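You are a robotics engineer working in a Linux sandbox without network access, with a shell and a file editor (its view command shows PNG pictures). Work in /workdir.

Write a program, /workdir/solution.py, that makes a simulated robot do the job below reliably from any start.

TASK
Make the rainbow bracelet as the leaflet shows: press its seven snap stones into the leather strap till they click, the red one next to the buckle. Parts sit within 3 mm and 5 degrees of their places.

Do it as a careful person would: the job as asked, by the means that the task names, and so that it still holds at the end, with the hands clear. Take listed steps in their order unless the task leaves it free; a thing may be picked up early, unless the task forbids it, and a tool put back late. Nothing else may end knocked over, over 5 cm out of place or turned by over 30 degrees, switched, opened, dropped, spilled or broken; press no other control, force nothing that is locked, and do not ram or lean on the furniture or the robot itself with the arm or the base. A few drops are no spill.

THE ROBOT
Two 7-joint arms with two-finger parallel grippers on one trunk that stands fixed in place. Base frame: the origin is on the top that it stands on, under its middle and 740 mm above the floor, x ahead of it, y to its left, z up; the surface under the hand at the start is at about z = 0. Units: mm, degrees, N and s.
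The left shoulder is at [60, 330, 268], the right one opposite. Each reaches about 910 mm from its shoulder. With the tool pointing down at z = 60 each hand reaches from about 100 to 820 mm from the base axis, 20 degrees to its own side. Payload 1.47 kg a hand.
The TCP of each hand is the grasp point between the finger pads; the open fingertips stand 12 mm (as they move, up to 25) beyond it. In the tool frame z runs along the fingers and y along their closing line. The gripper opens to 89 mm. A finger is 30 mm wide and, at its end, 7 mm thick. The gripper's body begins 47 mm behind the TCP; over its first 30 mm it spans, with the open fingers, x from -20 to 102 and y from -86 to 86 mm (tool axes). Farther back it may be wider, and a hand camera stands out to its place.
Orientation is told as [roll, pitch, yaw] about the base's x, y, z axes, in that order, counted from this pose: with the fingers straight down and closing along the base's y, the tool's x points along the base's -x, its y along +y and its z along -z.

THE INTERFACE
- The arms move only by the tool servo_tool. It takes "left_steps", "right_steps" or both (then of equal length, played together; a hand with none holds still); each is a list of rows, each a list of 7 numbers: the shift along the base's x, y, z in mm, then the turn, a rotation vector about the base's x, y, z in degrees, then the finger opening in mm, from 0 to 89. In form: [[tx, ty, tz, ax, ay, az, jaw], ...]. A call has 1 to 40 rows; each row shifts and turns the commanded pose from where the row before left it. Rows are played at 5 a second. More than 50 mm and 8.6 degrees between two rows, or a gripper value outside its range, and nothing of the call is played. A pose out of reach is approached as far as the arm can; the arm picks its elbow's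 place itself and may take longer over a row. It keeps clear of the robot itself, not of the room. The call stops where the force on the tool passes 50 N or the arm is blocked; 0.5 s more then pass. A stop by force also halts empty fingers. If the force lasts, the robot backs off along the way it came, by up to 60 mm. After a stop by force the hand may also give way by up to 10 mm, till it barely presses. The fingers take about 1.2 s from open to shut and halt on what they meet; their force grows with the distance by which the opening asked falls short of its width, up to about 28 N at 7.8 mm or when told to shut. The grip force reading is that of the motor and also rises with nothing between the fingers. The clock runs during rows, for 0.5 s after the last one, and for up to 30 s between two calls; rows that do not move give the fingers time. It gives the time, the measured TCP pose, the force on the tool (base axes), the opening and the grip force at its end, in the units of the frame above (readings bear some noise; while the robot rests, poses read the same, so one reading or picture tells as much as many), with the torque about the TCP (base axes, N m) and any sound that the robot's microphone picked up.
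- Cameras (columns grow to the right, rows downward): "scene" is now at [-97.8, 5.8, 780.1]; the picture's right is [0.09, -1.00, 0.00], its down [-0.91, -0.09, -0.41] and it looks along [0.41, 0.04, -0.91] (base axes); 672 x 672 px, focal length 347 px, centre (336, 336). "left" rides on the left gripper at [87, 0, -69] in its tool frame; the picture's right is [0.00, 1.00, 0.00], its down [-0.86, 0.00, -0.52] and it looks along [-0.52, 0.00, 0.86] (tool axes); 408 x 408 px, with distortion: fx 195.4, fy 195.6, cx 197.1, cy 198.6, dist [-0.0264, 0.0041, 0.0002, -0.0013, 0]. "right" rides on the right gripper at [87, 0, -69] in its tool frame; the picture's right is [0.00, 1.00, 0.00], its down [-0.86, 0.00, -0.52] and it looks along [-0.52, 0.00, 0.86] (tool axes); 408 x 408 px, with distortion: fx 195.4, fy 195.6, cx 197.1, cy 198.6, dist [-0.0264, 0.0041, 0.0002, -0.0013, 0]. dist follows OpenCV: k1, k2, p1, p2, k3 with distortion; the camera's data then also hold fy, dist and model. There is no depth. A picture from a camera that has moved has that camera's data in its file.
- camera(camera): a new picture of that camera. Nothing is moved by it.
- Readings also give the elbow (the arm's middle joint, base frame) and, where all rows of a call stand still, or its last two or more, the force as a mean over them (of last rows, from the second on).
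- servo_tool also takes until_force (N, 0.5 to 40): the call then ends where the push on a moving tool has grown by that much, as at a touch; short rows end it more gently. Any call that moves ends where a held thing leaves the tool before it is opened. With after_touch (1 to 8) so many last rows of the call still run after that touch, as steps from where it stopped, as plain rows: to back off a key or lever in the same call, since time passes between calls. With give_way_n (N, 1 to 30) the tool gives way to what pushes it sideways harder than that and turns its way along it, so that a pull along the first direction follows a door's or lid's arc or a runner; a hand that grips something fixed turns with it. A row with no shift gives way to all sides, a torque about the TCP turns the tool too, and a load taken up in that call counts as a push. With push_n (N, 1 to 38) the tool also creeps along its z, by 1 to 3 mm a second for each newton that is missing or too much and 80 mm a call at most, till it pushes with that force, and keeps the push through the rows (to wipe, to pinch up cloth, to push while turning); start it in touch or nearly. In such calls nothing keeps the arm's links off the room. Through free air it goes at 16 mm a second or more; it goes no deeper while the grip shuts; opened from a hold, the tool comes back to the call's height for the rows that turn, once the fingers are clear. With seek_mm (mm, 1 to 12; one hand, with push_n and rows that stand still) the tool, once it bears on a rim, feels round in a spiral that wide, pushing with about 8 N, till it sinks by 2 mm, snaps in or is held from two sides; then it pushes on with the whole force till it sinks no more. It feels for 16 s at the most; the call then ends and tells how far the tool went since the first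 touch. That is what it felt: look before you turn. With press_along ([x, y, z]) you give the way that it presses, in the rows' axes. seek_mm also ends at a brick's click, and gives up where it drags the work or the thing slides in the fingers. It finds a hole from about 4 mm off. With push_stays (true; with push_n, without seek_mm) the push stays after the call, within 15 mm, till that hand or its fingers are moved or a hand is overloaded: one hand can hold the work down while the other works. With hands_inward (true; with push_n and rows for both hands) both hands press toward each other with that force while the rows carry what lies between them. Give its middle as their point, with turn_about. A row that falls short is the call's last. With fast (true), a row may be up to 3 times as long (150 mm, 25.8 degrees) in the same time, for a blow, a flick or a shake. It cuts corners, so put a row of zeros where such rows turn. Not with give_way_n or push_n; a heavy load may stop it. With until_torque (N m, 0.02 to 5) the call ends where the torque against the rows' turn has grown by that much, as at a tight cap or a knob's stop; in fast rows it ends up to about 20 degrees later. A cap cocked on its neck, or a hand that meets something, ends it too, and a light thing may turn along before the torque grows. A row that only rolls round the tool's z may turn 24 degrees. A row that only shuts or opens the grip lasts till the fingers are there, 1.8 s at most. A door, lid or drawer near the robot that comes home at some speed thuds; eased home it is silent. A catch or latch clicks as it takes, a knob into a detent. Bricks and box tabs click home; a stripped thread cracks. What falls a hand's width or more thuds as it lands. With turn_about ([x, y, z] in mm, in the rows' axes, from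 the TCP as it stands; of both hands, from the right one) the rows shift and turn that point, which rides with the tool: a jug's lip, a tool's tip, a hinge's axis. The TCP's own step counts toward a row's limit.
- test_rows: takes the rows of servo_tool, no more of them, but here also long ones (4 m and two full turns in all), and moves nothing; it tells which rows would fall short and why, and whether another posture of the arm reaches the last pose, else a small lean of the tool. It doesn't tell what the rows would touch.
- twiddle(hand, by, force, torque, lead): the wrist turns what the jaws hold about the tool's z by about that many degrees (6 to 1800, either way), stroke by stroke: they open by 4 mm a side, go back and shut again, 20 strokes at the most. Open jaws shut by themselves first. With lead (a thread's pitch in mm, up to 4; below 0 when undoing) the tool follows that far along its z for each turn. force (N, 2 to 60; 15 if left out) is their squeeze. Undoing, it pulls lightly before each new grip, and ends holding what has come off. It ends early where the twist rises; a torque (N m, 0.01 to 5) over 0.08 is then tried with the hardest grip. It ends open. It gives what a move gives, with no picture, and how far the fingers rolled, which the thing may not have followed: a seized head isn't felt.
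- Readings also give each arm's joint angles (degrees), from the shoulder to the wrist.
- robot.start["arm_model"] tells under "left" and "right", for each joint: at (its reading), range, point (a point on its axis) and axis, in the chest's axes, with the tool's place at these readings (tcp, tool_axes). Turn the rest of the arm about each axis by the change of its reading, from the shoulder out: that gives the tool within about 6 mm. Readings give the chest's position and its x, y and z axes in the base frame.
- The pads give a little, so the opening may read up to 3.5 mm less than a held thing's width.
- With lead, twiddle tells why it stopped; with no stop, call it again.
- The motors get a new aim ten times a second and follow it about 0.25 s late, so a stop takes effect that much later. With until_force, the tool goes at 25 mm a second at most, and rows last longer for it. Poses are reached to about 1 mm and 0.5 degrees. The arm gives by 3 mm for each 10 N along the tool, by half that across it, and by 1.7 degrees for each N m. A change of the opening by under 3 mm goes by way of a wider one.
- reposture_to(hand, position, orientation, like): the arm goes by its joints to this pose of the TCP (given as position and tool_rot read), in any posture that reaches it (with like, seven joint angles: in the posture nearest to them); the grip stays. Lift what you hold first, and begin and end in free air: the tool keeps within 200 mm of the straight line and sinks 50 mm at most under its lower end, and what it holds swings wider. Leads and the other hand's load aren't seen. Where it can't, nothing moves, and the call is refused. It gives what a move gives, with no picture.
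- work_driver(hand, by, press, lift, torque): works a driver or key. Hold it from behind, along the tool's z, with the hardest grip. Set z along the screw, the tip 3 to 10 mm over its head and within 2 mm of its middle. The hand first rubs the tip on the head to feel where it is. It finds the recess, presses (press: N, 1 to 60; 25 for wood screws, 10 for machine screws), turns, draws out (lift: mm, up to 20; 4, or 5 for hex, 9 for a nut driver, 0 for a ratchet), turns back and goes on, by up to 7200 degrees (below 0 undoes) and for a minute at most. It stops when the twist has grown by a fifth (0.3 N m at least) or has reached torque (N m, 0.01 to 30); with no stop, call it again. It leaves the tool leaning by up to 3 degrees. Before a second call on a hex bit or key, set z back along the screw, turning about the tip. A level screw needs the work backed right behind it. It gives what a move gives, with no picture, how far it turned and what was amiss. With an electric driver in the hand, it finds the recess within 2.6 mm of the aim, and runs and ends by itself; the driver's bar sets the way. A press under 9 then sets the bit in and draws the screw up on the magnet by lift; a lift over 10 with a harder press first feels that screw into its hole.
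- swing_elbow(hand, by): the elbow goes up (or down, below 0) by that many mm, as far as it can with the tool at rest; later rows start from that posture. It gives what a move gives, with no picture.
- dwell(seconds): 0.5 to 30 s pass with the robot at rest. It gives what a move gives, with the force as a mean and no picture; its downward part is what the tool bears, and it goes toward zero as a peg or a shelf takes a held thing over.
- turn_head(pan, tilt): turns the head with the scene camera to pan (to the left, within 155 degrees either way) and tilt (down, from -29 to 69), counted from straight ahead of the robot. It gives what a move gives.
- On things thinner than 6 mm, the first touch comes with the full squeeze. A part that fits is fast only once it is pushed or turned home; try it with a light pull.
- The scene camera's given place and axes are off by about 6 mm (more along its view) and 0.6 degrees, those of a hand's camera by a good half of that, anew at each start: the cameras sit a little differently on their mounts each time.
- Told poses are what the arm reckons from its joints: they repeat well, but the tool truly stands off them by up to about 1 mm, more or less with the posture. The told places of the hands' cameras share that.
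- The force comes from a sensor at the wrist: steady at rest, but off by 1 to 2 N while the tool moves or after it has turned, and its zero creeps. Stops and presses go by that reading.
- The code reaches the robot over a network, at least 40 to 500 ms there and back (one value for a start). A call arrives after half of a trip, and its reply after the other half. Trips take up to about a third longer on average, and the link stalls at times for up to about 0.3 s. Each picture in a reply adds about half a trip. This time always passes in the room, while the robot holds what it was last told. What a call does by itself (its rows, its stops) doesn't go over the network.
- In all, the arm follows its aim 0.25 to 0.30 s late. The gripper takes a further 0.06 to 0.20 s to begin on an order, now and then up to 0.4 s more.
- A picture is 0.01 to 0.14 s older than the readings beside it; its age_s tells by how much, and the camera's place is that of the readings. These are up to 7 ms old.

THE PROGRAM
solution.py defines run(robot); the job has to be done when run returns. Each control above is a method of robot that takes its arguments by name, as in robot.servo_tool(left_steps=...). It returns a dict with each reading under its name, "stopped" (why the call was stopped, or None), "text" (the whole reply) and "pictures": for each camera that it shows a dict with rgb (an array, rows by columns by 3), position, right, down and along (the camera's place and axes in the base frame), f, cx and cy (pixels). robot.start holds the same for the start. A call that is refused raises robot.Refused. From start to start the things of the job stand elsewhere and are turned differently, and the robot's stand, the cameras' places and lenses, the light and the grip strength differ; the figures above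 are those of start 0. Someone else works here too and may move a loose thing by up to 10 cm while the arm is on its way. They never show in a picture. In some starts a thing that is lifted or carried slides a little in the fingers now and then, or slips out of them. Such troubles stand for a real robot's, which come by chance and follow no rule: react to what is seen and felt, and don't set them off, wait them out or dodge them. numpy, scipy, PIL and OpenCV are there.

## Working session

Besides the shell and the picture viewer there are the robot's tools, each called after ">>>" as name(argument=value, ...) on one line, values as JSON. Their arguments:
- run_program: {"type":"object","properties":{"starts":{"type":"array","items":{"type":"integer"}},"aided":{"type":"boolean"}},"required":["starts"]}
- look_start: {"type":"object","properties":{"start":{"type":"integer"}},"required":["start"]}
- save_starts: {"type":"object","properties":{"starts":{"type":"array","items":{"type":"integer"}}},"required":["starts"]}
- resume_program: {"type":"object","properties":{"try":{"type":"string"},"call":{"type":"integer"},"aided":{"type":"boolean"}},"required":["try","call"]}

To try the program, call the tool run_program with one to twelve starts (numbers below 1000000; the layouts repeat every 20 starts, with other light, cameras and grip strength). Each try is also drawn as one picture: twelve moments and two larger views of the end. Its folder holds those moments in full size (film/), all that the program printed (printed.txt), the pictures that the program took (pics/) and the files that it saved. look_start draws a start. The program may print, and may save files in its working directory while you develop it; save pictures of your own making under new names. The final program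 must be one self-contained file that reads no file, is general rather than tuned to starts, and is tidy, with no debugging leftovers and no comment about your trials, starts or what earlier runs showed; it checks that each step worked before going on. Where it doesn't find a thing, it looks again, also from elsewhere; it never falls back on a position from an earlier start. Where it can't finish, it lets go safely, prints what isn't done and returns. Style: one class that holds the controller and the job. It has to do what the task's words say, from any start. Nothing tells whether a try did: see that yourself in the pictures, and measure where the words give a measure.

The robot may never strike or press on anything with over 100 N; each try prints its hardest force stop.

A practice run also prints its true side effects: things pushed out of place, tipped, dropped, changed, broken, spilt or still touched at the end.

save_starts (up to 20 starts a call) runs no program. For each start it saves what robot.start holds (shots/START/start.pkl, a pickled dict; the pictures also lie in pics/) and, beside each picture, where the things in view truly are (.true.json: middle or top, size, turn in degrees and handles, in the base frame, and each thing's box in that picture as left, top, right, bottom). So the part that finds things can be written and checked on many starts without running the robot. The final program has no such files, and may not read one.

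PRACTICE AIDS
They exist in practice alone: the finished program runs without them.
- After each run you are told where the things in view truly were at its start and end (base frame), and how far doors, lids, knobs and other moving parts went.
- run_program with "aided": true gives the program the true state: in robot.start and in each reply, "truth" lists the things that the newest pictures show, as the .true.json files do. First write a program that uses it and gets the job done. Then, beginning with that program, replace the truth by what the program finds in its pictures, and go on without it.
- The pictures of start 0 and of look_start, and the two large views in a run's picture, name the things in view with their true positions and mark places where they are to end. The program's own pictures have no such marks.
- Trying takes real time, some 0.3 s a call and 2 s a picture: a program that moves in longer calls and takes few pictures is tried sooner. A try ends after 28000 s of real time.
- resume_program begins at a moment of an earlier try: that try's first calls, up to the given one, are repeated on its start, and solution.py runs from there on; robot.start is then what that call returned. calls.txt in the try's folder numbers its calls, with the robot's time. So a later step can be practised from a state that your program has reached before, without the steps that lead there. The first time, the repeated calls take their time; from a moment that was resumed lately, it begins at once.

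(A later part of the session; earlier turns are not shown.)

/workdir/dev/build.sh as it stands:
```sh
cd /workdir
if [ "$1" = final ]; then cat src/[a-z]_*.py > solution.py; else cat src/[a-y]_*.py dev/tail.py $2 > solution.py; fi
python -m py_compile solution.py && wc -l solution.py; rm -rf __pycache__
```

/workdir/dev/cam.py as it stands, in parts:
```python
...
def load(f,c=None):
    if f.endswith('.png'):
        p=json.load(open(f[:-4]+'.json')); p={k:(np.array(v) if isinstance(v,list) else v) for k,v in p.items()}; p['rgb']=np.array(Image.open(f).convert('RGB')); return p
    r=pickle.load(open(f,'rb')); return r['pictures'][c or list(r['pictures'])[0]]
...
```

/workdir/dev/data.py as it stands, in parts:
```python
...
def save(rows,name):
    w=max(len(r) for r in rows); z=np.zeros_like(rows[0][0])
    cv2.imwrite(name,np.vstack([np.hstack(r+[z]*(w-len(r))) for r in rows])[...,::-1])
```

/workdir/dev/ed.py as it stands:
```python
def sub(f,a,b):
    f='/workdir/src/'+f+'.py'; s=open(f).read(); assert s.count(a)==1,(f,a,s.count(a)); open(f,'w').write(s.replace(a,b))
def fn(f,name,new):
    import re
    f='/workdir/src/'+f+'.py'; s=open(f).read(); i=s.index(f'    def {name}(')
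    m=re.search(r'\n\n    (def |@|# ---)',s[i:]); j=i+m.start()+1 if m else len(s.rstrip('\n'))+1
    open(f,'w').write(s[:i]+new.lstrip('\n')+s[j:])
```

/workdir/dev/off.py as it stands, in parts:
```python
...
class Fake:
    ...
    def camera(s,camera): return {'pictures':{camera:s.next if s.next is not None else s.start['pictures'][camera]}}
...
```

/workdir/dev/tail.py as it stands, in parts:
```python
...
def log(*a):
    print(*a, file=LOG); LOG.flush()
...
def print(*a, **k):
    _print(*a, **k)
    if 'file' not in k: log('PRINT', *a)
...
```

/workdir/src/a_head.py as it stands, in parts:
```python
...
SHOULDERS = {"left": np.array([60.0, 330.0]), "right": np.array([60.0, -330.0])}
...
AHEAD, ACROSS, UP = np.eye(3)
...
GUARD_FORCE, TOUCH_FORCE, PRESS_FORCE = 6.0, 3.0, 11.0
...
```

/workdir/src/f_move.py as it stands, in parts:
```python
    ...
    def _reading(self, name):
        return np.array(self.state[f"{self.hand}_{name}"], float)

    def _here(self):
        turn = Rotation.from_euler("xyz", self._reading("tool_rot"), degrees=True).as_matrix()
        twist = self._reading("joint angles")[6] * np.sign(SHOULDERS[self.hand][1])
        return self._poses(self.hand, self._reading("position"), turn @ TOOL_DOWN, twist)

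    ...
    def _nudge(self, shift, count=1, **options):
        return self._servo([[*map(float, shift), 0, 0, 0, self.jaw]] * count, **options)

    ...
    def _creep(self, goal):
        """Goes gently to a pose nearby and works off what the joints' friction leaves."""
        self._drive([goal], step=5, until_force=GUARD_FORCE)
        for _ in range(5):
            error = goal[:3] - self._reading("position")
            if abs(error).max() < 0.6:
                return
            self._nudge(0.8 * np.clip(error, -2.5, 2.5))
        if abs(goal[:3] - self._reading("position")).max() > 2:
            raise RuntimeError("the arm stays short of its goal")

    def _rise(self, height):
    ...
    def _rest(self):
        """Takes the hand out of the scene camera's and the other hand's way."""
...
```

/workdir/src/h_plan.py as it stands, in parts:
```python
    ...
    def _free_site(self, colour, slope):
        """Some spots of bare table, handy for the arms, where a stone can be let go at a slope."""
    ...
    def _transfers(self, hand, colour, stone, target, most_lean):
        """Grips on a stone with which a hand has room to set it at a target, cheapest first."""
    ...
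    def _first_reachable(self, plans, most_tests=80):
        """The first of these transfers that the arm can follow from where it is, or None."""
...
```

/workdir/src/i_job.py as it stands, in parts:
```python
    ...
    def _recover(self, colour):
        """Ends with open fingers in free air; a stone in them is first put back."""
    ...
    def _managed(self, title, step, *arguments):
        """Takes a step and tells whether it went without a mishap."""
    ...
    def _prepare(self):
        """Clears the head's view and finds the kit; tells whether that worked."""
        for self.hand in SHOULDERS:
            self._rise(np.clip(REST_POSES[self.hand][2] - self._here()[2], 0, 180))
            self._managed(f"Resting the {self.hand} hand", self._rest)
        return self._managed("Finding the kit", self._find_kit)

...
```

```bash
cd /workdir && python - <<'E'
from PIL import Image, ImageDraw
import json
names=['136_left','142_left','159_right','170_right','178_right','272_left','381_left','412_left']
im=Image.new('RGB',(408*4,816))
for i,n in enumerate(names):
    p=Image.open(f'runs/019_start69/pics/{n}.png').convert('RGB'); ImageDraw.Draw(p).text((4,390),n,fill='red'); im.paste(p,(408*(i%4),408*(i//4)))
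    j=json.load(open(f'runs/019_start69/pics/{n}.json')); print(n,j.get('position'),j.get('along'))
im.save('dev/v69.png')
E
```

```text
136_left [224.8, 233.3, 143.8] [0.0834, -0.5093, -0.8565]
142_left [225.2, 126.5, 139.5] [-0.6563, -0.0084, -0.7546]
159_right [203.7, 2.3, 144.2] [-0.5217, -0.0021, -0.8532]
170_right [252.0, 191.8, 144.0] [-0.4432, 0.2617, -0.8574]
178_right [163.2, 73.5, 142.9] [-0.5209, 0.0006, -0.8536]
272_left [90.3, 91.7, 138.5] [-0.0873, 0.6518, -0.7534]
381_left [140.8, 87.5, 117.3] [-0.3901, 0.6707, -0.6309]
412_left [298.7, -153.9, 138.5] [-0.2588, 0.6014, -0.7558]
```

View /workdir/dev/v69.png

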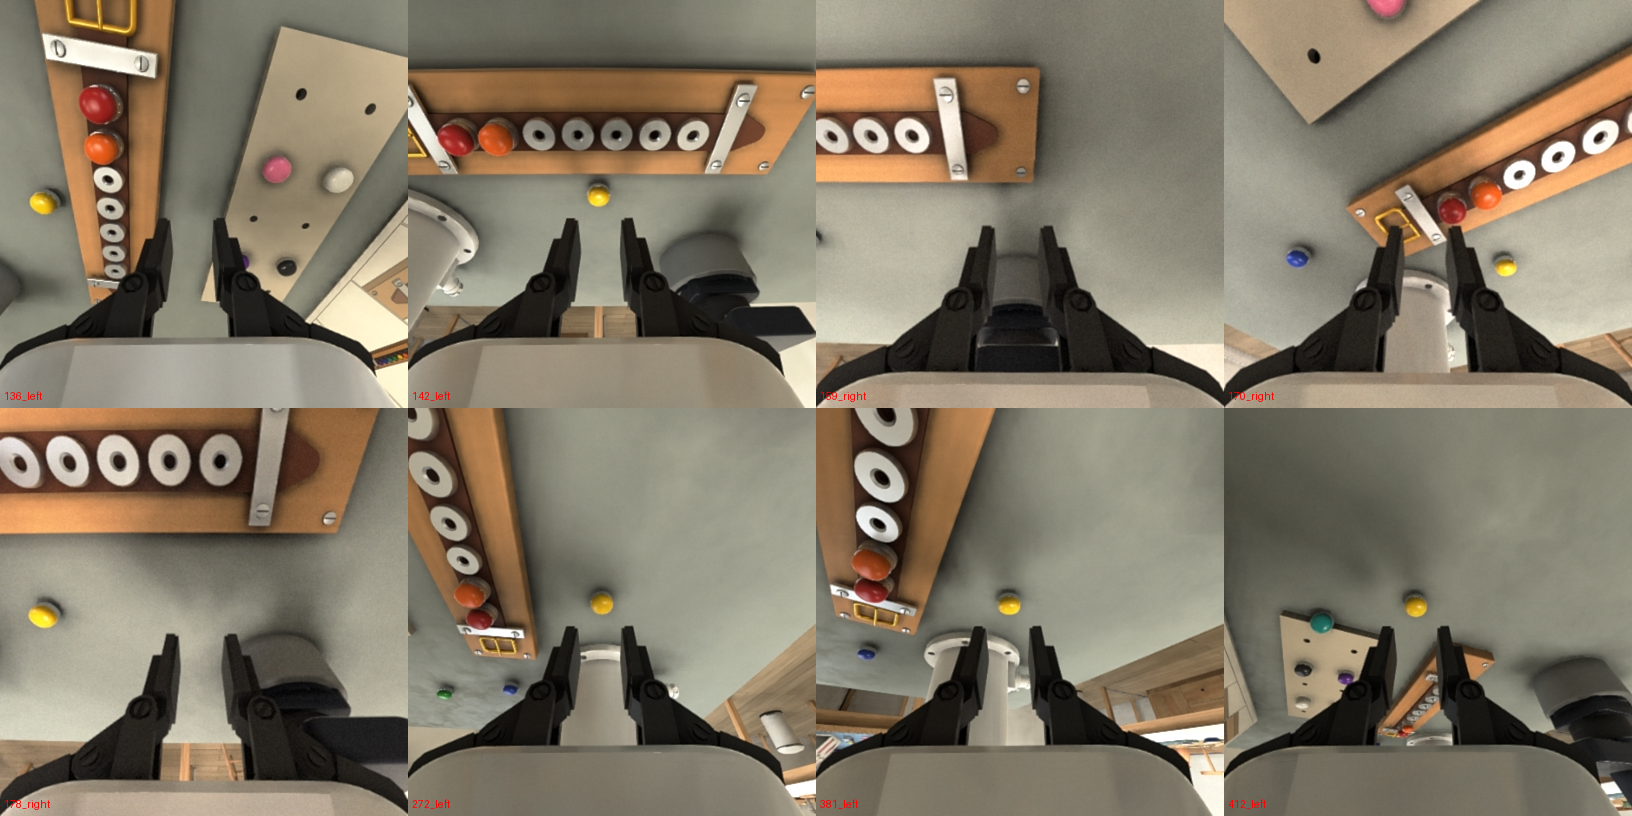

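```bash
cd /workdir && cat > dev/t40.py <<'E'
import glob,re,pickle,os,numpy as np
n=0
for d in sorted(glob.glob('runs/*')):
    if not os.path.exists(d+'/log.txt') or not os.path.exists(d+'/solution.py'): continue
    src=open(d+'/solution.py').read()
    if src.count('\nclass ')>3 or 'INJECT' in open(d+'/log.txt').read(): continue
    k=int(d.split('start')[1])%20
    T={}
    for f in glob.glob(f'shots/{k}/pics/*.true.json')+glob.glob(f'shots/{k+20}/pics/*.true.json')+glob.glob(f'shots/{k+40}/pics/*.true.json'):
        j=json=__import__('json').load(open(f))
        for t in (j if isinstance(j,list) else j.get('things',j.get('truth',[]))): T[t['name'].split()[0]]=np.array(t['centre'])
    n+=1; seen=set()
    for l in open(d+'/log.txt'):
        if l.startswith('HELD'): seen.add(l.split()[1])
        if l.startswith('MEASURE') and 'TRUE' in l:
            c=l.split()[1]; p=np.array(eval(re.search(r'TRUE (\[.*?\])',l)[1]))
            if c in T and c not in seen and np.linalg.norm(p-T[c])>6: print(d,c,T[c],p,round(np.linalg.norm(p-T[c]))); T[c]=p
print(n)
E
python dev/t40.py; cat dev/exp2.py | head -40; cat dev/t24.py
```

```text
runs/021_start73 red [201. -62.   8.] [143. -87.   8.] 63
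28

class Dev(Dev):
    def make(s):
        s.rng = np.random.default_rng(int(abs(s.state['left_position'][0]) * 10) + SEED); s.done = set()
        s.faults = dict(zip(s.rng.permutation(list(RAINBOW)), FAULTS)); super().make()
    def _poise(s, goal):
        if s.faults.get(s.c) == 'drop' and s.c not in s.done and s.jaw == 0:
            s.done.add(s.c); h = s._here(); f = s.rng.random(); r = next(s._routes(h, s._lifted(goal))); P = s._path([h, *r], 35); k = max(int(f * len(P)), 2)
            rows = s._rows(P[:k + 1])
            for x in rows[-3:]: x[6] = 25
            s._servo(rows); s._nudge((0, 0, 0), 3)
            raise RuntimeError(f'INJECTED drop at {s._here()[:3]}')
        super()._poise(goal)
    def _pick(s, c, st, g):
        h = super()._pick(c, st, g)
        if s.faults.get(c) == 'aim' and c not in s.done:
            s.done.add(c); e = s.rng.choice([-1, 1]) * s.rng.uniform(2, 6.5); print('INJECTED aim', c, round(e, 1)); h = h + [e, 0, 0]
        if s.faults.get(c) == 'pop' and c not in s.done:
            s.done.add(c); s.heard.add('pop'); print('INJECTED pop', c)
        return h
SEED = 0; FAULTS = ['drop'] * 5 + ['aim'] + ['pop']
from data import *
def mk(run,n):
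    M=pickle.load(open(f'/workdir/runs/{run}/meta.pkl','rb')); k=min(M,key=lambda k:abs(k-n))
    m=BraceletMaker(Fake({}))
    for a,v in M[k].items(): setattr(m,a,v)
    return m
if __name__=='__main__':
  for run,n,c,p in (('014_start21',540,'green',(283.3,339,6.8)),('014_start27',1150,'teal',(207.8,-26,6.8))):
    m=mk(run,n); p=np.array(p); m.loose[c]=p-[0,0,3.4]; print(run,m.loose,m.leaflets)
    things=m._obstacles(c)
    for hand in SHOULDERS:
        src=m._site(p,-UP); tg=m._free_site(c,90); print(hand,tg.crown)
        g=Counter();s=Counter()
        for h in m._holds(180):
            g[h.lean]+=len(m._stances(hand,src,h,things,(0,10,25,APPROACH))); s[h.lean]+=len(m._stances(hand,tg,h,things))
        print(' grips',{k:v for k,v in g.items() if v}); print(' sets',{k:v for k,v in s.items() if v})
```

```bash
cd /workdir && cat > dev/exp5.py <<'E'

class Dev(Dev):
    def make(s):
        s._prepare(); s._rest(); s.loose = {}
        for x in (20, 55, 90, 125, 160):
            row = []
            for y in (60, 100, 140, 180, 220, 260, 330, 400):
                p = np.array([x, y, 9.2])
                if np.hypot(x, y) < 60 or np.hypot(x - 60, y - 330) < 80: row.append('   ---   '); continue
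                s.loose['red'] = p + [0, 0, 3]; st = Record(crown=p, axis=UP); txt = ''
                for s.hand in SHOULDERS:
                    for lean in (30, 60):
                        t0 = s.robot.tests
                        plans = s._transfers(s.hand, 'red', st, s._free_site('red', 0), lean)
                        if lean == 60: plans = [q for q in plans if abs(q.hold.lean) > 30]
                        plan = s._first_reachable(plans)
                        log('MAP', x, y, s.hand, lean, len({id(q.grip) for q in plans}), s.robot.tests - t0, *((plan.hold.lean, plan.hold.crown, plan.grip.pose) if plan else ['NONE']))
                        if plan: break
                    txt += f'{s.hand[0]}{plan.hold.lean:+3d}' if plan else '  . '
                row.append(txt + ' ')
            print(x, *row)
E
bash dev/build.sh dev dev/exp5.py
```

```text
1290 solution.py
```

>>> run_program(starts=[2], aided=true)

```text
start 2: the program ran to its end; ended at 311 s after 2121 calls; force stops 0; side effects: none; picture: runs/022_start2/film.png
truly, at the start (base frame, mm): red snap stone middle [338.0, -25.0, 8.0], turned 115.0 degrees; orange snap stone middle [498.0, 74.0, 8.0], turned -98.0 degrees; yellow snap stone middle [395.0, 90.0, 12.0], turned -90.0 degrees; green snap stone middle [409.0, 313.0, 8.0], turned 86.0 degrees; teal snap stone middle [470.0, -76.0, 8.0], turned 42.0 degrees; blue snap stone middle [324.0, 208.0, 8.0], turned -160.0 degrees; purple snap stone middle [322.0, 50.0, 8.0], turned 51.0 degrees; pink snap stone middle [395.0, 140.0, 12.0], turned -90.0 degrees; white snap stone middle [445.0, 140.0, 12.0], turned -90.0 degrees; snap display pad middle [420.0, 90.0, 4.0], turned -90.0 degrees; leaflet middle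 [619.0, 90.0, 133.0], turned -90.0 degrees; letter l punch middle [443.0, -318.0, 16.0], turned 90.0 degrees; letter k punch middle [387.0, -318.0, 16.0], turned -90.0 degrees; black snap stone middle [445.0, 40.0, 12.0], turned -90.0 degrees; star punch middle [443.0, -369.0, 16.0], turned -96.0 degrees; letter v punch middle [387.0, -369.0, 16.0], turned 90.0 degrees
truly, at the end (base frame, mm): red snap stone middle [338.0, -25.0, 8.0], turned 115.0 degrees; orange snap stone middle [498.0, 74.0, 8.0], turned -98.0 degrees; yellow snap stone middle [395.0, 90.0, 12.0], turned -90.0 degrees; green snap stone middle [409.0, 313.0, 8.0], turned 86.0 degrees; teal snap stone middle [470.0, -76.0, 8.0], turned 42.0 degrees; blue snap stone middle [324.0, 208.0, 8.0], turned -160.0 degrees; purple snap stone middle [322.0, 50.0, 8.0], turned 51.0 degrees; heart punch middle [387.0, -420.0, 16.0], turned -86.0 degrees; letter v punch middle [387.0, -369.0, 16.0], turned 90.0 degrees; letter u punch middle [387.0, -471.0, 16.0], turned 0.0 degrees; letter k punch middle [387.0, -318.0, 16.0], turned -90.0 degrees; type holder middle [270.0, -510.0, 16.0], turned -90.0 degrees; letter t punch middle [443.0, -420.0, 16.0], turned 0.0 degrees; type tray middle [415.0, -420.0, 6.0], turned -90.0 degrees; star punch middle [443.0, -369.0, 16.0], turned -96.0 degrees; letter y punch middle [443.0, -471.0, 16.0], turned 93.0 degrees
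20   .   .   l +0r +0  l+10r-10  l-20r+40  l-20r+50    .   .      ---      .   .  
55 l +0r +0  l +0r +0  l-10r +0  l-20r+40  l-20r+40     ---       ---       ---   
90 l +0r +0  l +0r +0  l-10r +0  l-20r+40  l-20r+40     ---       ---       ---   
125 l +0r +0  l +0r +0  l-10r +0  l-20r-10  l-20r+40  l-20  .      ---    l-20  .  
160 l +0r +0  l +0r +0  l +0r +0  l-10r +0  l-20r-10  l-20r+40  l-20  .   l-20  .  
clock 61.5 calls 2121 pics 7 tests 2094
```

```bash
cd /workdir && bash dev/build.sh final && cmp solution.py dev/final_019.py; ls runs/019_start65/pics | grep png | tail -11 | tr '\n' ' ' && python - <<'E'
from PIL import Image, ImageDraw
import json,glob,os
names=[os.path.basename(f)[:-4] for f in sorted(glob.glob('runs/019_start65/pics/*.png'))][-10:-2]
im=Image.new('RGB',(408*4,816))
for i,n in enumerate(names):
    p=Image.open(f'runs/019_start65/pics/{n}.png').convert('RGB'); ImageDraw.Draw(p).text((4,390),n,fill='red'); im.paste(p,(408*(i%4),408*(i//4)))
    j=json.load(open(f'runs/019_start65/pics/{n}.json')); print(n,j.get('position'),j.get('along'))
im.save('dev/v65.png')
E
grep -v ' test ' runs/021_start65/log.txt | cut -c1-200 | tail -32
```

```text
1207 solution.py
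259_left.png 264_left.png 268_left.png 274_left.png 289_right.png 294_right.png 298_right.png 304_right.png 317_right.png 318_right.png 322_right.png 264_left [155.3, -125.3, 143.6] [0.0007, 0.5172, -0.8559]
268_left [404.6, -125.3, 143.3] [0.0007, 0.5168, -0.8561]
274_left [372.5, -40.7, 155.6] [-0.5155, 0.0022, -0.8569]
289_right [365.7, -164.7, 143.4] [-0.5176, 0.0012, -0.8556]
294_right [366.7, 85.2, 143.9] [-0.5129, 0.0011, -0.8585]
298_right [171.2, 67.2, 145.3] [-0.091, -0.5062, -0.8576]
304_right [378.7, 11.8, 155.8] [-0.5217, 0.0033, -0.8531]
317_right [225.0, 52.3, 173.8] [0.0016, -0.5152, -0.8571]
  #223 t369.8 l 9r [  0.2   0.4 -40.6] {'until_force': 6.0} p [285.0, -39.4, 45.5] [-0.1, -0.1, 179.9] F [0.0, 0.1, 0.2] gap 26.4  
  #224 t371.5 l 3r [  0.3  -0.1 -14.9] {'until_force': 6.0} p [285.8, -40.6, 30.2] [0.2, 0.1, 179.8] F [0.0, 0.1, -0.2] gap 26.4  
  #225 t372.7 l 1r [-0.4  0.9  0.3]  p [284.8, -39.2, 30.4] [0.2, 0.1, 179.9] F [0.1, 0.0, -0.1] gap 26.4  
  #226 t374.6 l 1r [0. 0. 0.]  p [285.1, -39.4, 31.0] [0.2, 0.1, 179.9] F [-0.3, -0.1, 1.5] gap 19.9  
  #227 t376.5 l 4r [ 0.   0.  49.8]  p [284.7, -39.0, 80.4] [0.2, 0.1, 179.9] F [0.1, -0.2, -0.3] gap 19.9  
HELD purple [-5.8  0.  21.8]
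  #229 t380.6 l 12r [-59.9  -1.4   0.4]  p [224.7, -40.5, 80.1] [0.1, 0.0, 89.6] F [-0.8, 0.2, -1.0] gap 19.9  
  #230 t382.7 l 5r [  0.1   0.1 -22.4] {'until_force': 6.0} p [225.3, -40.3, 57.8] [0.1, 0.0, 89.8] F [-0.1, 0.1, -0.2] gap 19.9  
SNAP purple [224.8 -40.4  48.7   0.    0.   89.8]
  #231 t385.8 l 18r [  0.   0. -18.] {'until_force': 3.0} p [224.6, -41.4, 48.9] [0.2, 0.1, 89.8] F [-0.5, -2.3, -0.5] gap 19.6 HEARD snap STOP stopped in row 10 (left hand): the force on the tool cha
  #232 t388.1 l 9r [ 0.  0. -9.] {'until_force': 11.0} p [224.8, -41.4, 48.9] [0.5, 0.0, 89.9] F [0.4, -0.8, 0.0] gap 19.6  STOP stopped in row 6 (left hand): the force on the tool changed by as much 
  #233 t390.1 l 1r [0. 0. 0.]  p [224.5, -40.1, 49.1] [-0.1, 0.0, 89.9] F [-0.1, 0.1, -0.1] gap 26.8  
  #234 t391.9 l 4r [ 0.  0. 55.]  p [225.5, -40.1, 104.4] [-0.2, 0.1, 90.0] F [0.4, 0.2, -0.3] gap 26.8  
  #235 camera {'camera': 'left'} 
  fit [224.7 -34.8  26.9] 0 [4.6] [252.5]
CONFIRM ['purple'] [] ['TRUE [225.0, -35.0, 26.0] tilt 0']
  #236 camera {'camera': 'left'} 
  #238 t396.4 l 6r [ -0.1 190.5  22.5]  p [224.9, 150.5, 126.7] [0.0, 0.2, 89.9] F [0.1, 0.2, -0.3] gap 26.8  
  #240 camera {'camera': 'left'} 
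  fit [225.  116.1  26.9] 0 [4.4] [322.7]
  fit [225.   91.1  26.9] 0 [4.1] [296.9]
  fit [225.   65.7  26.9] 0 [5.1] [320.6]
  fit [224.9  40.6  26.9] 0 [4.4] [293.]
  #242 t401.1 l 3r [ -0.1 -99.8   0.1]  p [224.8, 50.2, 126.9] [0.1, -0.2, 89.9] F [0.1, 0.5, -0.3] gap 26.8  
  #244 camera {'camera': 'left'} 
  fit [225.   15.6  26.9] 0 [2.5] [287.3]
  fit [224.9  -9.4  26.9] 0 [2.7] [287.5]
  fit [224.7 -34.8  26.9] 0 [3.7] [253.1]
CONFIRM ['red', 'orange', 'yellow', 'green', 'teal', 'blue', 'purple'] [] ['TRUE [225.0, 115.0, 26.0] tilt 0', 'TRUE [225.0, 90.0, 26.0] tilt 0', 'TRUE [225.0, 65.0, 26.0] tilt 0', 'TRUE [225.0, 40.0,
  #246 t407.4 l 12r [ 75.3 349.9 213.1]  p [300.2, 401.4, 341.0] [-0.1, 0.3, -179.6] F [1.1, -0.1, 0.6] gap 26.8  
PRINT All seven stones are snapped in.
PRINT clock 407.4 calls 246 pics 38 tests 57
```

View /workdir/dev/v65.png

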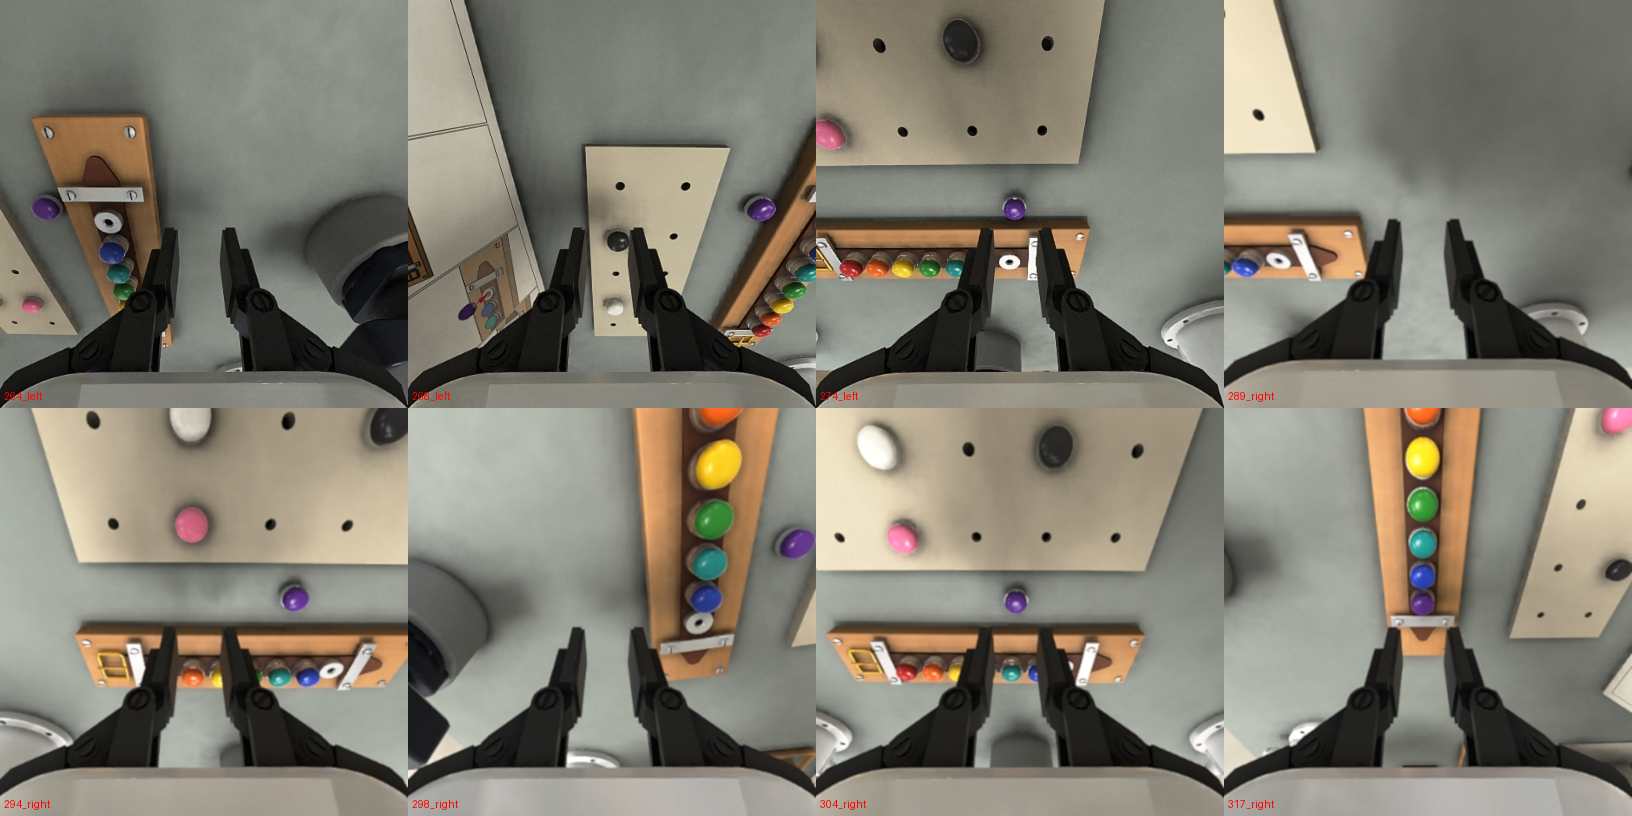

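```bash
cd /workdir && cat > solution.py <<'E'
def run(robot):
    s = robot.start
    print({k: s[k] for k in s if k.startswith('left_') or k in ('stopped', 'heard')})
    print(s['text'][:300])
    r = robot.camera(camera='scene'); r2 = robot.camera(camera='left')
    print([(t['name'], t['centre']) for t in (r.get('truth') or []) + (r2.get('truth') or []) if t['name'].split()[0] in ('purple', 'yellow')])
E
```

```text
(no output)
```

>>> resume_program(try="019_start65", call=238, aided=true)

```text
start 65: the program ran to its end; ended at 388 s after 2 calls; force stops 0; side effects: snap purple is still touched; picture: runs/023_start65/film.png
truly, at the start (base frame, mm): red snap stone middle [345.0, -60.0, 12.0], turned -90.0 degrees; orange snap stone middle [434.0, 37.0, 8.0], turned -87.0 degrees; yellow snap stone middle [345.0, 40.0, 12.0], turned -90.0 degrees; green snap stone middle [378.0, 220.0, 8.0], turned 89.0 degrees; teal snap stone middle [425.0, -133.0, 8.0], turned -5.0 degrees; blue snap stone middle [337.0, 202.0, 8.0], turned 158.0 degrees; purple snap stone middle [279.0, -40.0, 8.0], turned -51.0 degrees; letter l punch middle [393.0, -368.0, 16.0], turned 90.0 degrees; letter k punch middle [337.0, -368.0, 16.0], turned -90.0 degrees; star punch middle [393.0, -419.0, 16.0], turned -96.0 degrees; letter v punch middle [337.0, -419.0, 16.0], turned 90.0 degrees; pink snap stone middle [345.0, 90.0, 12.0], turned -90.0 degrees; white snap stone middle [395.0, 90.0, 12.0], turned -90.0 degrees; letter t punch middle [393.0, -470.0, 16.0], turned 0.0 degrees; snap display pad middle [370.0, 40.0, 4.0], turned -90.0 degrees; black snap stone middle [395.0, -10.0, 12.0], turned -90.0 degrees
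truly, at the end (base frame, mm): red snap stone middle [225.0, 115.0, 26.0], turned -89.0 degrees; orange snap stone middle [225.0, 90.0, 26.0], turned -168.0 degrees; yellow snap stone middle [225.0, 65.0, 26.0], turned -83.0 degrees; green snap stone middle [225.0, 40.0, 26.0], turned -1.0 degrees; teal snap stone middle [225.0, 15.0, 26.0], turned -5.0 degrees; blue snap stone middle [225.0, -10.0, 26.0], turned 159.0 degrees; purple snap stone middle [289.0, -10.0, 8.0], turned -46.0 degrees; black snap stone middle [395.0, -10.0, 12.0], turned -90.0 degrees; snap display pad middle [370.0, 40.0, 4.0], turned -90.0 degrees; pink snap stone middle [345.0, 90.0, 12.0], turned -90.0 degrees; leaflet middle [571.0, 17.0, 133.0], turned -89.0 degrees; letter v punch middle [337.0, -419.0, 16.0], turned 90.0 degrees; letter k punch middle [337.0, -368.0, 16.0], turned -90.0 degrees; heart punch middle [337.0, -470.0, 16.0], turned -86.0 degrees; star punch middle [393.0, -419.0, 16.0], turned -96.0 degrees; letter l punch middle [393.0, -368.0, 16.0], turned 90.0 degrees
{'stopped': None, 'left_position': [284.9, -41.4, 32.2], 'left_tool_rot': [0.1, 0.2, 180.0], 'left_force': [-0.7, -0.6, 3.8], 'left_torque': [0.07, -0.02, 0.0], 'left_finger_gap': 26.4, 'left_grip_force': 0.1, 'left_joint angles': [32.9, 15.6, 24.9, 136.3, -13.3, 29.9, 68.5], 'left_elbow': [153.0, 244.2, 537.0]}
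clock: 386.6
left_position: [284.9, -41.4, 32.2]
left_tool_rot: [0.1, 0.2, 180.0]
left_force: [-0.7, -0.6, 3.8]
left_torque: [0.07, -0.02, 0.0]
left_finger_gap: 26.4
left_grip_force: 0.1
left_joint angles: [32.9, 15.6, 24.9, 136.3, -13.3, 29.9, 68.5]
left_elbow: [153.0, 244.2, 537.0]
right_position:
[('yellow snap stone', [225.0, 65.0, 26.0]), ('purple snap stone', [289.0, -10.0, 8.0]), ('yellow snap stone', [225.0, 65.0, 26.0]), ('purple snap stone', [289.0, -10.0, 8.0])]
```

>>> resume_program(try="019_start65", call=243, aided=true)

```text
start 65: the program ran to its end; ended at 395 s after 2 calls; force stops 0; side effects: none; picture: runs/024_start65/film.png
truly, at the start (base frame, mm): red snap stone middle [345.0, -60.0, 12.0], turned -90.0 degrees; orange snap stone middle [434.0, 37.0, 8.0], turned -87.0 degrees; yellow snap stone middle [345.0, 40.0, 12.0], turned -90.0 degrees; green snap stone middle [378.0, 220.0, 8.0], turned 89.0 degrees; teal snap stone middle [425.0, -133.0, 8.0], turned -5.0 degrees; blue snap stone middle [337.0, 202.0, 8.0], turned 158.0 degrees; purple snap stone middle [279.0, -40.0, 8.0], turned -51.0 degrees; letter l punch middle [393.0, -368.0, 16.0], turned 90.0 degrees; letter k punch middle [337.0, -368.0, 16.0], turned -90.0 degrees; star punch middle [393.0, -419.0, 16.0], turned -96.0 degrees; letter v punch middle [337.0, -419.0, 16.0], turned 90.0 degrees; pink snap stone middle [345.0, 90.0, 12.0], turned -90.0 degrees; white snap stone middle [395.0, 90.0, 12.0], turned -90.0 degrees; letter t punch middle [393.0, -470.0, 16.0], turned 0.0 degrees; snap display pad middle [370.0, 40.0, 4.0], turned -90.0 degrees; black snap stone middle [395.0, -10.0, 12.0], turned -90.0 degrees
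truly, at the end (base frame, mm): red snap stone middle [225.0, 115.0, 26.0], turned -89.0 degrees; orange snap stone middle [225.0, 90.0, 26.0], turned -168.0 degrees; yellow snap stone middle [225.0, 65.0, 26.0], turned -83.0 degrees; green snap stone middle [225.0, 40.0, 26.0], turned -1.0 degrees; teal snap stone middle [225.0, 15.0, 26.0], turned -5.0 degrees; blue snap stone middle [225.0, -10.0, 26.0], turned 159.0 degrees; purple snap stone middle [292.0, 11.0, 8.0], turned -40.0 degrees; black snap stone middle [395.0, -10.0, 12.0], turned -90.0 degrees; snap display pad middle [370.0, 40.0, 4.0], turned -90.0 degrees; pink snap stone middle [345.0, 90.0, 12.0], turned -90.0 degrees; leaflet middle [571.0, 17.0, 133.0], turned -89.0 degrees; letter v punch middle [337.0, -419.0, 16.0], turned 90.0 degrees; letter k punch middle [337.0, -368.0, 16.0], turned -90.0 degrees; heart punch middle [337.0, -470.0, 16.0], turned -86.0 degrees; star punch middle [393.0, -419.0, 16.0], turned -96.0 degrees; letter l punch middle [393.0, -368.0, 16.0], turned 90.0 degrees
{'stopped': None, 'left_position': [285.2, -36.4, 25.3], 'left_tool_rot': [0.2, 0.1, -179.9], 'left_force': [-0.3, -0.6, 1.1], 'left_torque': [-0.03, 0.02, 0.01], 'left_finger_gap': 26.4, 'left_grip_force': 0.1, 'left_joint angles': [32.8, 16.2, 24.4, 137.2, -13.9, 28.5, 68.6], 'left_elbow': [155.0, 243.2, 536.0]}
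clock: 392.9
left_position: [285.2, -36.4, 25.3]
left_tool_rot: [0.2, 0.1, -179.9]
left_force: [-0.3, -0.6, 1.1]
left_torque: [-0.03, 0.02, 0.01]
left_finger_gap: 26.4
left_grip_force: 0.1
left_joint angles: [32.8, 16.2, 24.4, 137.2, -13.9, 28.5, 68.6]
left_elbow: [155.0, 243.2, 536.0]
right_positio
[('yellow snap stone', [225.0, 65.0, 26.0]), ('purple snap stone', [292.0, 11.0, 8.0]), ('yellow snap stone', [225.0, 65.0, 26.0]), ('purple snap stone', [292.0, 11.0, 8.0])]
```

>>> resume_program(try="019_start69", call=249, aided=true)

```text
start 69: the program ran to its end; ended at 231 s after 2 calls; force stops 0; side effects: none; picture: runs/025_start69/film.png
truly, at the start (base frame, mm): red snap stone middle [206.0, -54.0, 8.0], turned -113.0 degrees; orange snap stone middle [395.0, 171.0, 8.0], turned -169.0 degrees; yellow snap stone middle [115.0, 128.0, 8.0], turned -134.0 degrees; green snap stone middle [287.0, 402.0, 8.0], turned -74.0 degrees; teal snap stone middle [332.0, 4.0, 9.0], turned -107.0 degrees; purple snap stone middle [295.0, 90.0, 12.0], turned -90.0 degrees; leaflet middle [520.0, 118.0, 133.0], turned -91.0 degrees; black snap stone middle [345.0, 90.0, 12.0], turned -90.0 degrees; white snap stone middle [345.0, 190.0, 12.0], turned -90.0 degrees; pink snap stone middle [295.0, 190.0, 12.0], turned -90.0 degrees; snap display pad middle [320.0, 140.0, 4.0], turned -90.0 degrees; letter l punch middle [343.0, -268.0, 16.0], turned 90.0 degrees; letter k punch middle [287.0, -268.0, 16.0], turned -90.0 degrees; star punch middle [343.0, -319.0, 16.0], turned -96.0 degrees
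truly, at the end (base frame, mm): red snap stone middle [175.0, 215.0, 26.0], turned -106.0 degrees; orange snap stone middle [175.0, 190.0, 26.0], turned -87.0 degrees; yellow snap stone middle [75.0, 201.0, 8.0], turned -134.0 degrees; green snap stone middle [287.0, 402.0, 8.0], turned -74.0 degrees; teal snap stone middle [332.0, 4.0, 9.0], turned -107.0 degrees; blue snap stone middle [187.0, 374.0, 8.0], turned 20.0 degrees; purple snap stone middle [295.0, 90.0, 12.0], turned -90.0 degrees; pink snap stone middle [295.0, 190.0, 12.0], turned -90.0 degrees; snap display pad middle [320.0, 140.0, 4.0], turned -90.0 degrees; white snap stone middle [345.0, 190.0, 12.0], turned -90.0 degrees; black snap stone middle [345.0, 90.0, 12.0], turned -90.0 degrees; letter u punch middle [287.0, -421.0, 16.0], turned 0.0 degrees; heart punch middle [287.0, -370.0, 16.0], turned -86.0 degrees; letter y punch middle [343.0, -421.0, 16.0], turned 93.0 degrees; letter t punch middle [343.0, -370.0, 16.0], turned 0.0 degrees; letter v punch middle [287.0, -319.0, 16.0], turned 90.0 degrees
{'stopped': None, 'left_position': [77.3, 188.4, 81.1], 'left_tool_rot': [0.0, -10.0, 97.4], 'left_force': [-0.2, 0.1, 0.2], 'left_torque': [-0.02, -0.03, 0.0], 'left_finger_gap': 26.9, 'left_grip_force': 0.2, 'left_joint angles': [67.2, -57.8, 23.5, 181.1, 20.8, 66.5, -14.5], 'left_elbow': [-45.2, 526.9, 465.2]}
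clock: 230.9
left_position: [77.3, 188.4, 81.1]
left_tool_rot: [0.0, -10.0, 97.4]
left_force: [-0.2, 0.1, 0.2]
left_torque: [-0.02, -0.03, 0.0]
left_finger_gap: 26.9
left_grip_force: 0.2
left_joint angles: [67.2, -57.8, 23.5, 181.1, 20.8, 66.5, -14.5]
left_elbow: [-45.2, 526.9, 465.2]
left hand out 
[('purple snap stone', [295.0, 90.0, 12.0]), ('yellow snap stone', [75.0, 201.0, 8.0]), ('purple snap stone', [295.0, 90.0, 12.0])]
```

```bash
cd /workdir && python - <<'E'
import glob,re,numpy as np
D=[]
for f in sorted(glob.glob('runs/01[3-8]*/log.txt')+glob.glob('runs/021*/log.txt')):
    f0=None
    for l in open(f):
        m=re.search(r' F (\[.*?\])',l)
        if not m: f0=None; continue
        F=np.array(eval(m[1]))
        if "'until_force': 6.0" in l: f0=None if 'STOP' in l else F; continue
        if f0 is not None and ' 1r [' in l and '1r [0. 0. 0.]' not in l and 'until' not in l: D.append((np.linalg.norm(F-f0),f,l[:130]))
        else: f0=None
D.sort(reverse=True); print(len(D),np.percentile([d[0] for d in D],[50,90,99]))
for d in D[:8]: print(round(d[0],1),d[1],d[2])
E
cd dev && python - <<'E'
from ed import *
sub('f_move','''until_force=GUARD_FORCE)
        for _ in range(5):''','''until_force=GUARD_FORCE)
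        force = self._reading("force")
        for _ in range(5):''')
sub('f_move','''            self._nudge(0.8 * np.clip(error, -2.5, 2.5))
''','''            self._nudge(0.8 * np.clip(error, -2.5, 2.5))
            if np.linalg.norm(self._reading("force") - force) > TOUCH_FORCE:
                raise RuntimeError("the hand has met something")
''')
E
cd .. && cat > dev/exp6.py <<'E'

class Dev(Dev):
    def make(s):
        s.hand = 'left'; g = s._here(); g[:3] = 285.3, -39.7, 30.6; s.grip = g
        if not s._managed('creep', s._creep, g): s._recover('purple')
E
bash dev/build.sh dev dev/exp6.py; grep -n -A14 'def _creep' solution.py
```

```text
953 [0.31622777 0.6164414  3.21766092]
7.0 runs/017_start25/log.txt   #129 t186.7 l 1r [-0.3  0.5 -0.7]  p [403.1, 28.3, 39.2] [0.1, -29.7, 89.6] F [-1.1, -5.0, 7.9] gap 27.6  

5.9 runs/017_start25/log.txt   #128 t185.7 l 1r [-0.2  0.9 -0.4]  p [403.8, 28.2, 39.4] [0.1, -29.7, 89.6] F [-0.9, -4.6, 6.9] gap 27.2  

5.2 runs/017_start21/log.txt   #405 t450.0 l 1r [-0.2  0.6 -0.4]  p [175.1, 121.4, 57.4] [-0.3, 0.3, 90.1] F [-0.4, -4.3, 4.5] gap 19.8  

4.9 runs/017_start28/log.txt   #872 t919.3 l 1r [ 0.   0.5 -0.6]  p [225.1, -33.6, 58.5] [-0.2, 0.6, 90.1] F [0.3, -5.3, 5.1] gap 20.2  

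4.4 runs/017_start21/log.txt   #404 t449.0 l 1r [-0.1  0.2 -0.8]  p [175.2, 121.5, 57.7] [-0.3, 0.2, 90.1] F [0.2, -3.4, 4.1] gap 19.8  

4.3 runs/017_start28/log.txt   #871 t918.5 l 1r [-0.   0.4 -0.9]  p [224.9, -33.5, 58.8] [-0.1, 0.5, 90.1] F [0.1, -4.0, 5.1] gap 20.2  

4.3 runs/017_start21/log.txt   #403 t447.9 l 1r [-0.   0.3 -0.8]  p [175.1, 122.0, 58.2] [-0.1, 0.2, 90.2] F [-1.0, -3.9, 3.4] gap 20.1  

4.2 runs/017_start25/log.txt   #127 t184.7 l 1r [-0.1  0.4 -0.7]  p [403.7, 27.7, 39.1] [0.1, -29.8, 89.6] F [-0.7, -3.9, 5.4] gap 27.2  

1277 solution.py
679:    def _creep(self, goal):
680-        """Goes gently to a pose nearby and works off what the joints' friction leaves."""
681-        self._drive([goal], step=5, until_force=GUARD_FORCE)
682-        force = self._reading("force")
683-        for _ in range(5):
684-            error = goal[:3] - self._reading("position")
685-            if abs(error).max() < 0.6:
686-                return
687-            self._nudge(0.8 * np.clip(error, -2.5, 2.5))
688-            if np.linalg.norm(self._reading("force") - force) > TOUCH_FORCE:
689-                raise RuntimeError("the hand has met something")
690-        if abs(goal[:3] - self._reading("position")).max() > 2:
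691-            raise RuntimeError("the arm stays short of its goal")
692-
693-    def _rise(self, height):
```

>>> resume_program(try="019_start65", call=237, aided=true)

```text
start 65: the program ran to its end; ended at 387 s after 1 calls; force stops 0; side effects: snap purple is still touched; picture: runs/026_start65/film.png
truly, at the start (base frame, mm): red snap stone middle [345.0, -60.0, 12.0], turned -90.0 degrees; orange snap stone middle [434.0, 37.0, 8.0], turned -87.0 degrees; yellow snap stone middle [345.0, 40.0, 12.0], turned -90.0 degrees; green snap stone middle [378.0, 220.0, 8.0], turned 89.0 degrees; teal snap stone middle [425.0, -133.0, 8.0], turned -5.0 degrees; blue snap stone middle [337.0, 202.0, 8.0], turned 158.0 degrees; purple snap stone middle [279.0, -40.0, 8.0], turned -51.0 degrees; letter l punch middle [393.0, -368.0, 16.0], turned 90.0 degrees; letter k punch middle [337.0, -368.0, 16.0], turned -90.0 degrees; star punch middle [393.0, -419.0, 16.0], turned -96.0 degrees; letter v punch middle [337.0, -419.0, 16.0], turned 90.0 degrees; pink snap stone middle [345.0, 90.0, 12.0], turned -90.0 degrees; white snap stone middle [395.0, 90.0, 12.0], turned -90.0 degrees; letter t punch middle [393.0, -470.0, 16.0], turned 0.0 degrees; snap display pad middle [370.0, 40.0, 4.0], turned -90.0 degrees; black snap stone middle [395.0, -10.0, 12.0], turned -90.0 degrees
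truly, at the end (base frame, mm): red snap stone middle [225.0, 115.0, 26.0], turned -89.0 degrees; orange snap stone middle [225.0, 90.0, 26.0], turned -168.0 degrees; yellow snap stone middle [225.0, 65.0, 26.0], turned -83.0 degrees; green snap stone middle [225.0, 40.0, 26.0], turned -1.0 degrees; teal snap stone middle [225.0, 15.0, 26.0], turned -5.0 degrees; blue snap stone middle [225.0, -10.0, 26.0], turned 159.0 degrees; purple snap stone middle [289.0, -6.0, 8.0], turned -45.0 degrees; black snap stone middle [395.0, -10.0, 12.0], turned -90.0 degrees; snap display pad middle [370.0, 40.0, 4.0], turned -90.0 degrees; pink snap stone middle [345.0, 90.0, 12.0], turned -90.0 degrees; white snap stone middle [395.0, 90.0, 12.0], turned -90.0 degrees; leaflet middle [571.0, 17.0, 133.0], turned -89.0 degrees; letter v punch middle [337.0, -419.0, 16.0], turned 90.0 degrees; letter k punch middle [337.0, -368.0, 16.0], turned -90.0 degrees; heart punch middle [337.0, -470.0, 16.0], turned -86.0 degrees; star punch middle [393.0, -419.0, 16.0], turned -96.0 degrees
clock 386.4 calls 1 pics 0 tests 0
```

```bash
cd /workdir && cut -c1-220 $(ls -d runs/* | tail -1)/log.txt
```

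```text
  #1 t386.4 l 3r [  0.    0.6 -14.8] {'until_force': 6.0} p [285.2, -40.3, 30.9] [0.1, -0.5, 179.6] F [-0.4, -0.6, 1.3] gap 26.4  
PRINT clock 386.4 calls 1 pics 0 tests 0
```

```bash
cd /workdir && bash dev/build.sh final && diff dev/final_019.py solution.py; awk 'length>100' solution.py | wc -l; grep -n -i 'truth\|open(\|pickle\|debug\|TODO\|trial\|log(' solution.py; python - <<'E'
import ast,re
s=open('/workdir/solution.py').read(); t=ast.parse(s)
names=[n.name for n in ast.walk(t) if isinstance(n,ast.FunctionDef)]+[x.id for n in t.body if isinstance(n,ast.Assign) for x in ast.walk(n.targets[0]) if isinstance(x,ast.Name)]+[(a.asname or a.name) for n in t.body if isinstance(n,(ast.Import,ast.ImportFrom)) for a in n.names]
print('unused:',[n for n in names if len(re.findall(r'\b'+n+r'\b',s))<2])
E
```

```text
1210 solution.py
681a682
>         force = self._reading("force")
686a688,689
>             if np.linalg.norm(self._reading("force") - force) > TOUCH_FORCE:
>                 raise RuntimeError("the hand has met something")
0
222:        plan = np.log(np.maximum(self._sample(view, image, points), 0) + 0.1)
unused: ['run', '__init__', 'AHEAD']
```

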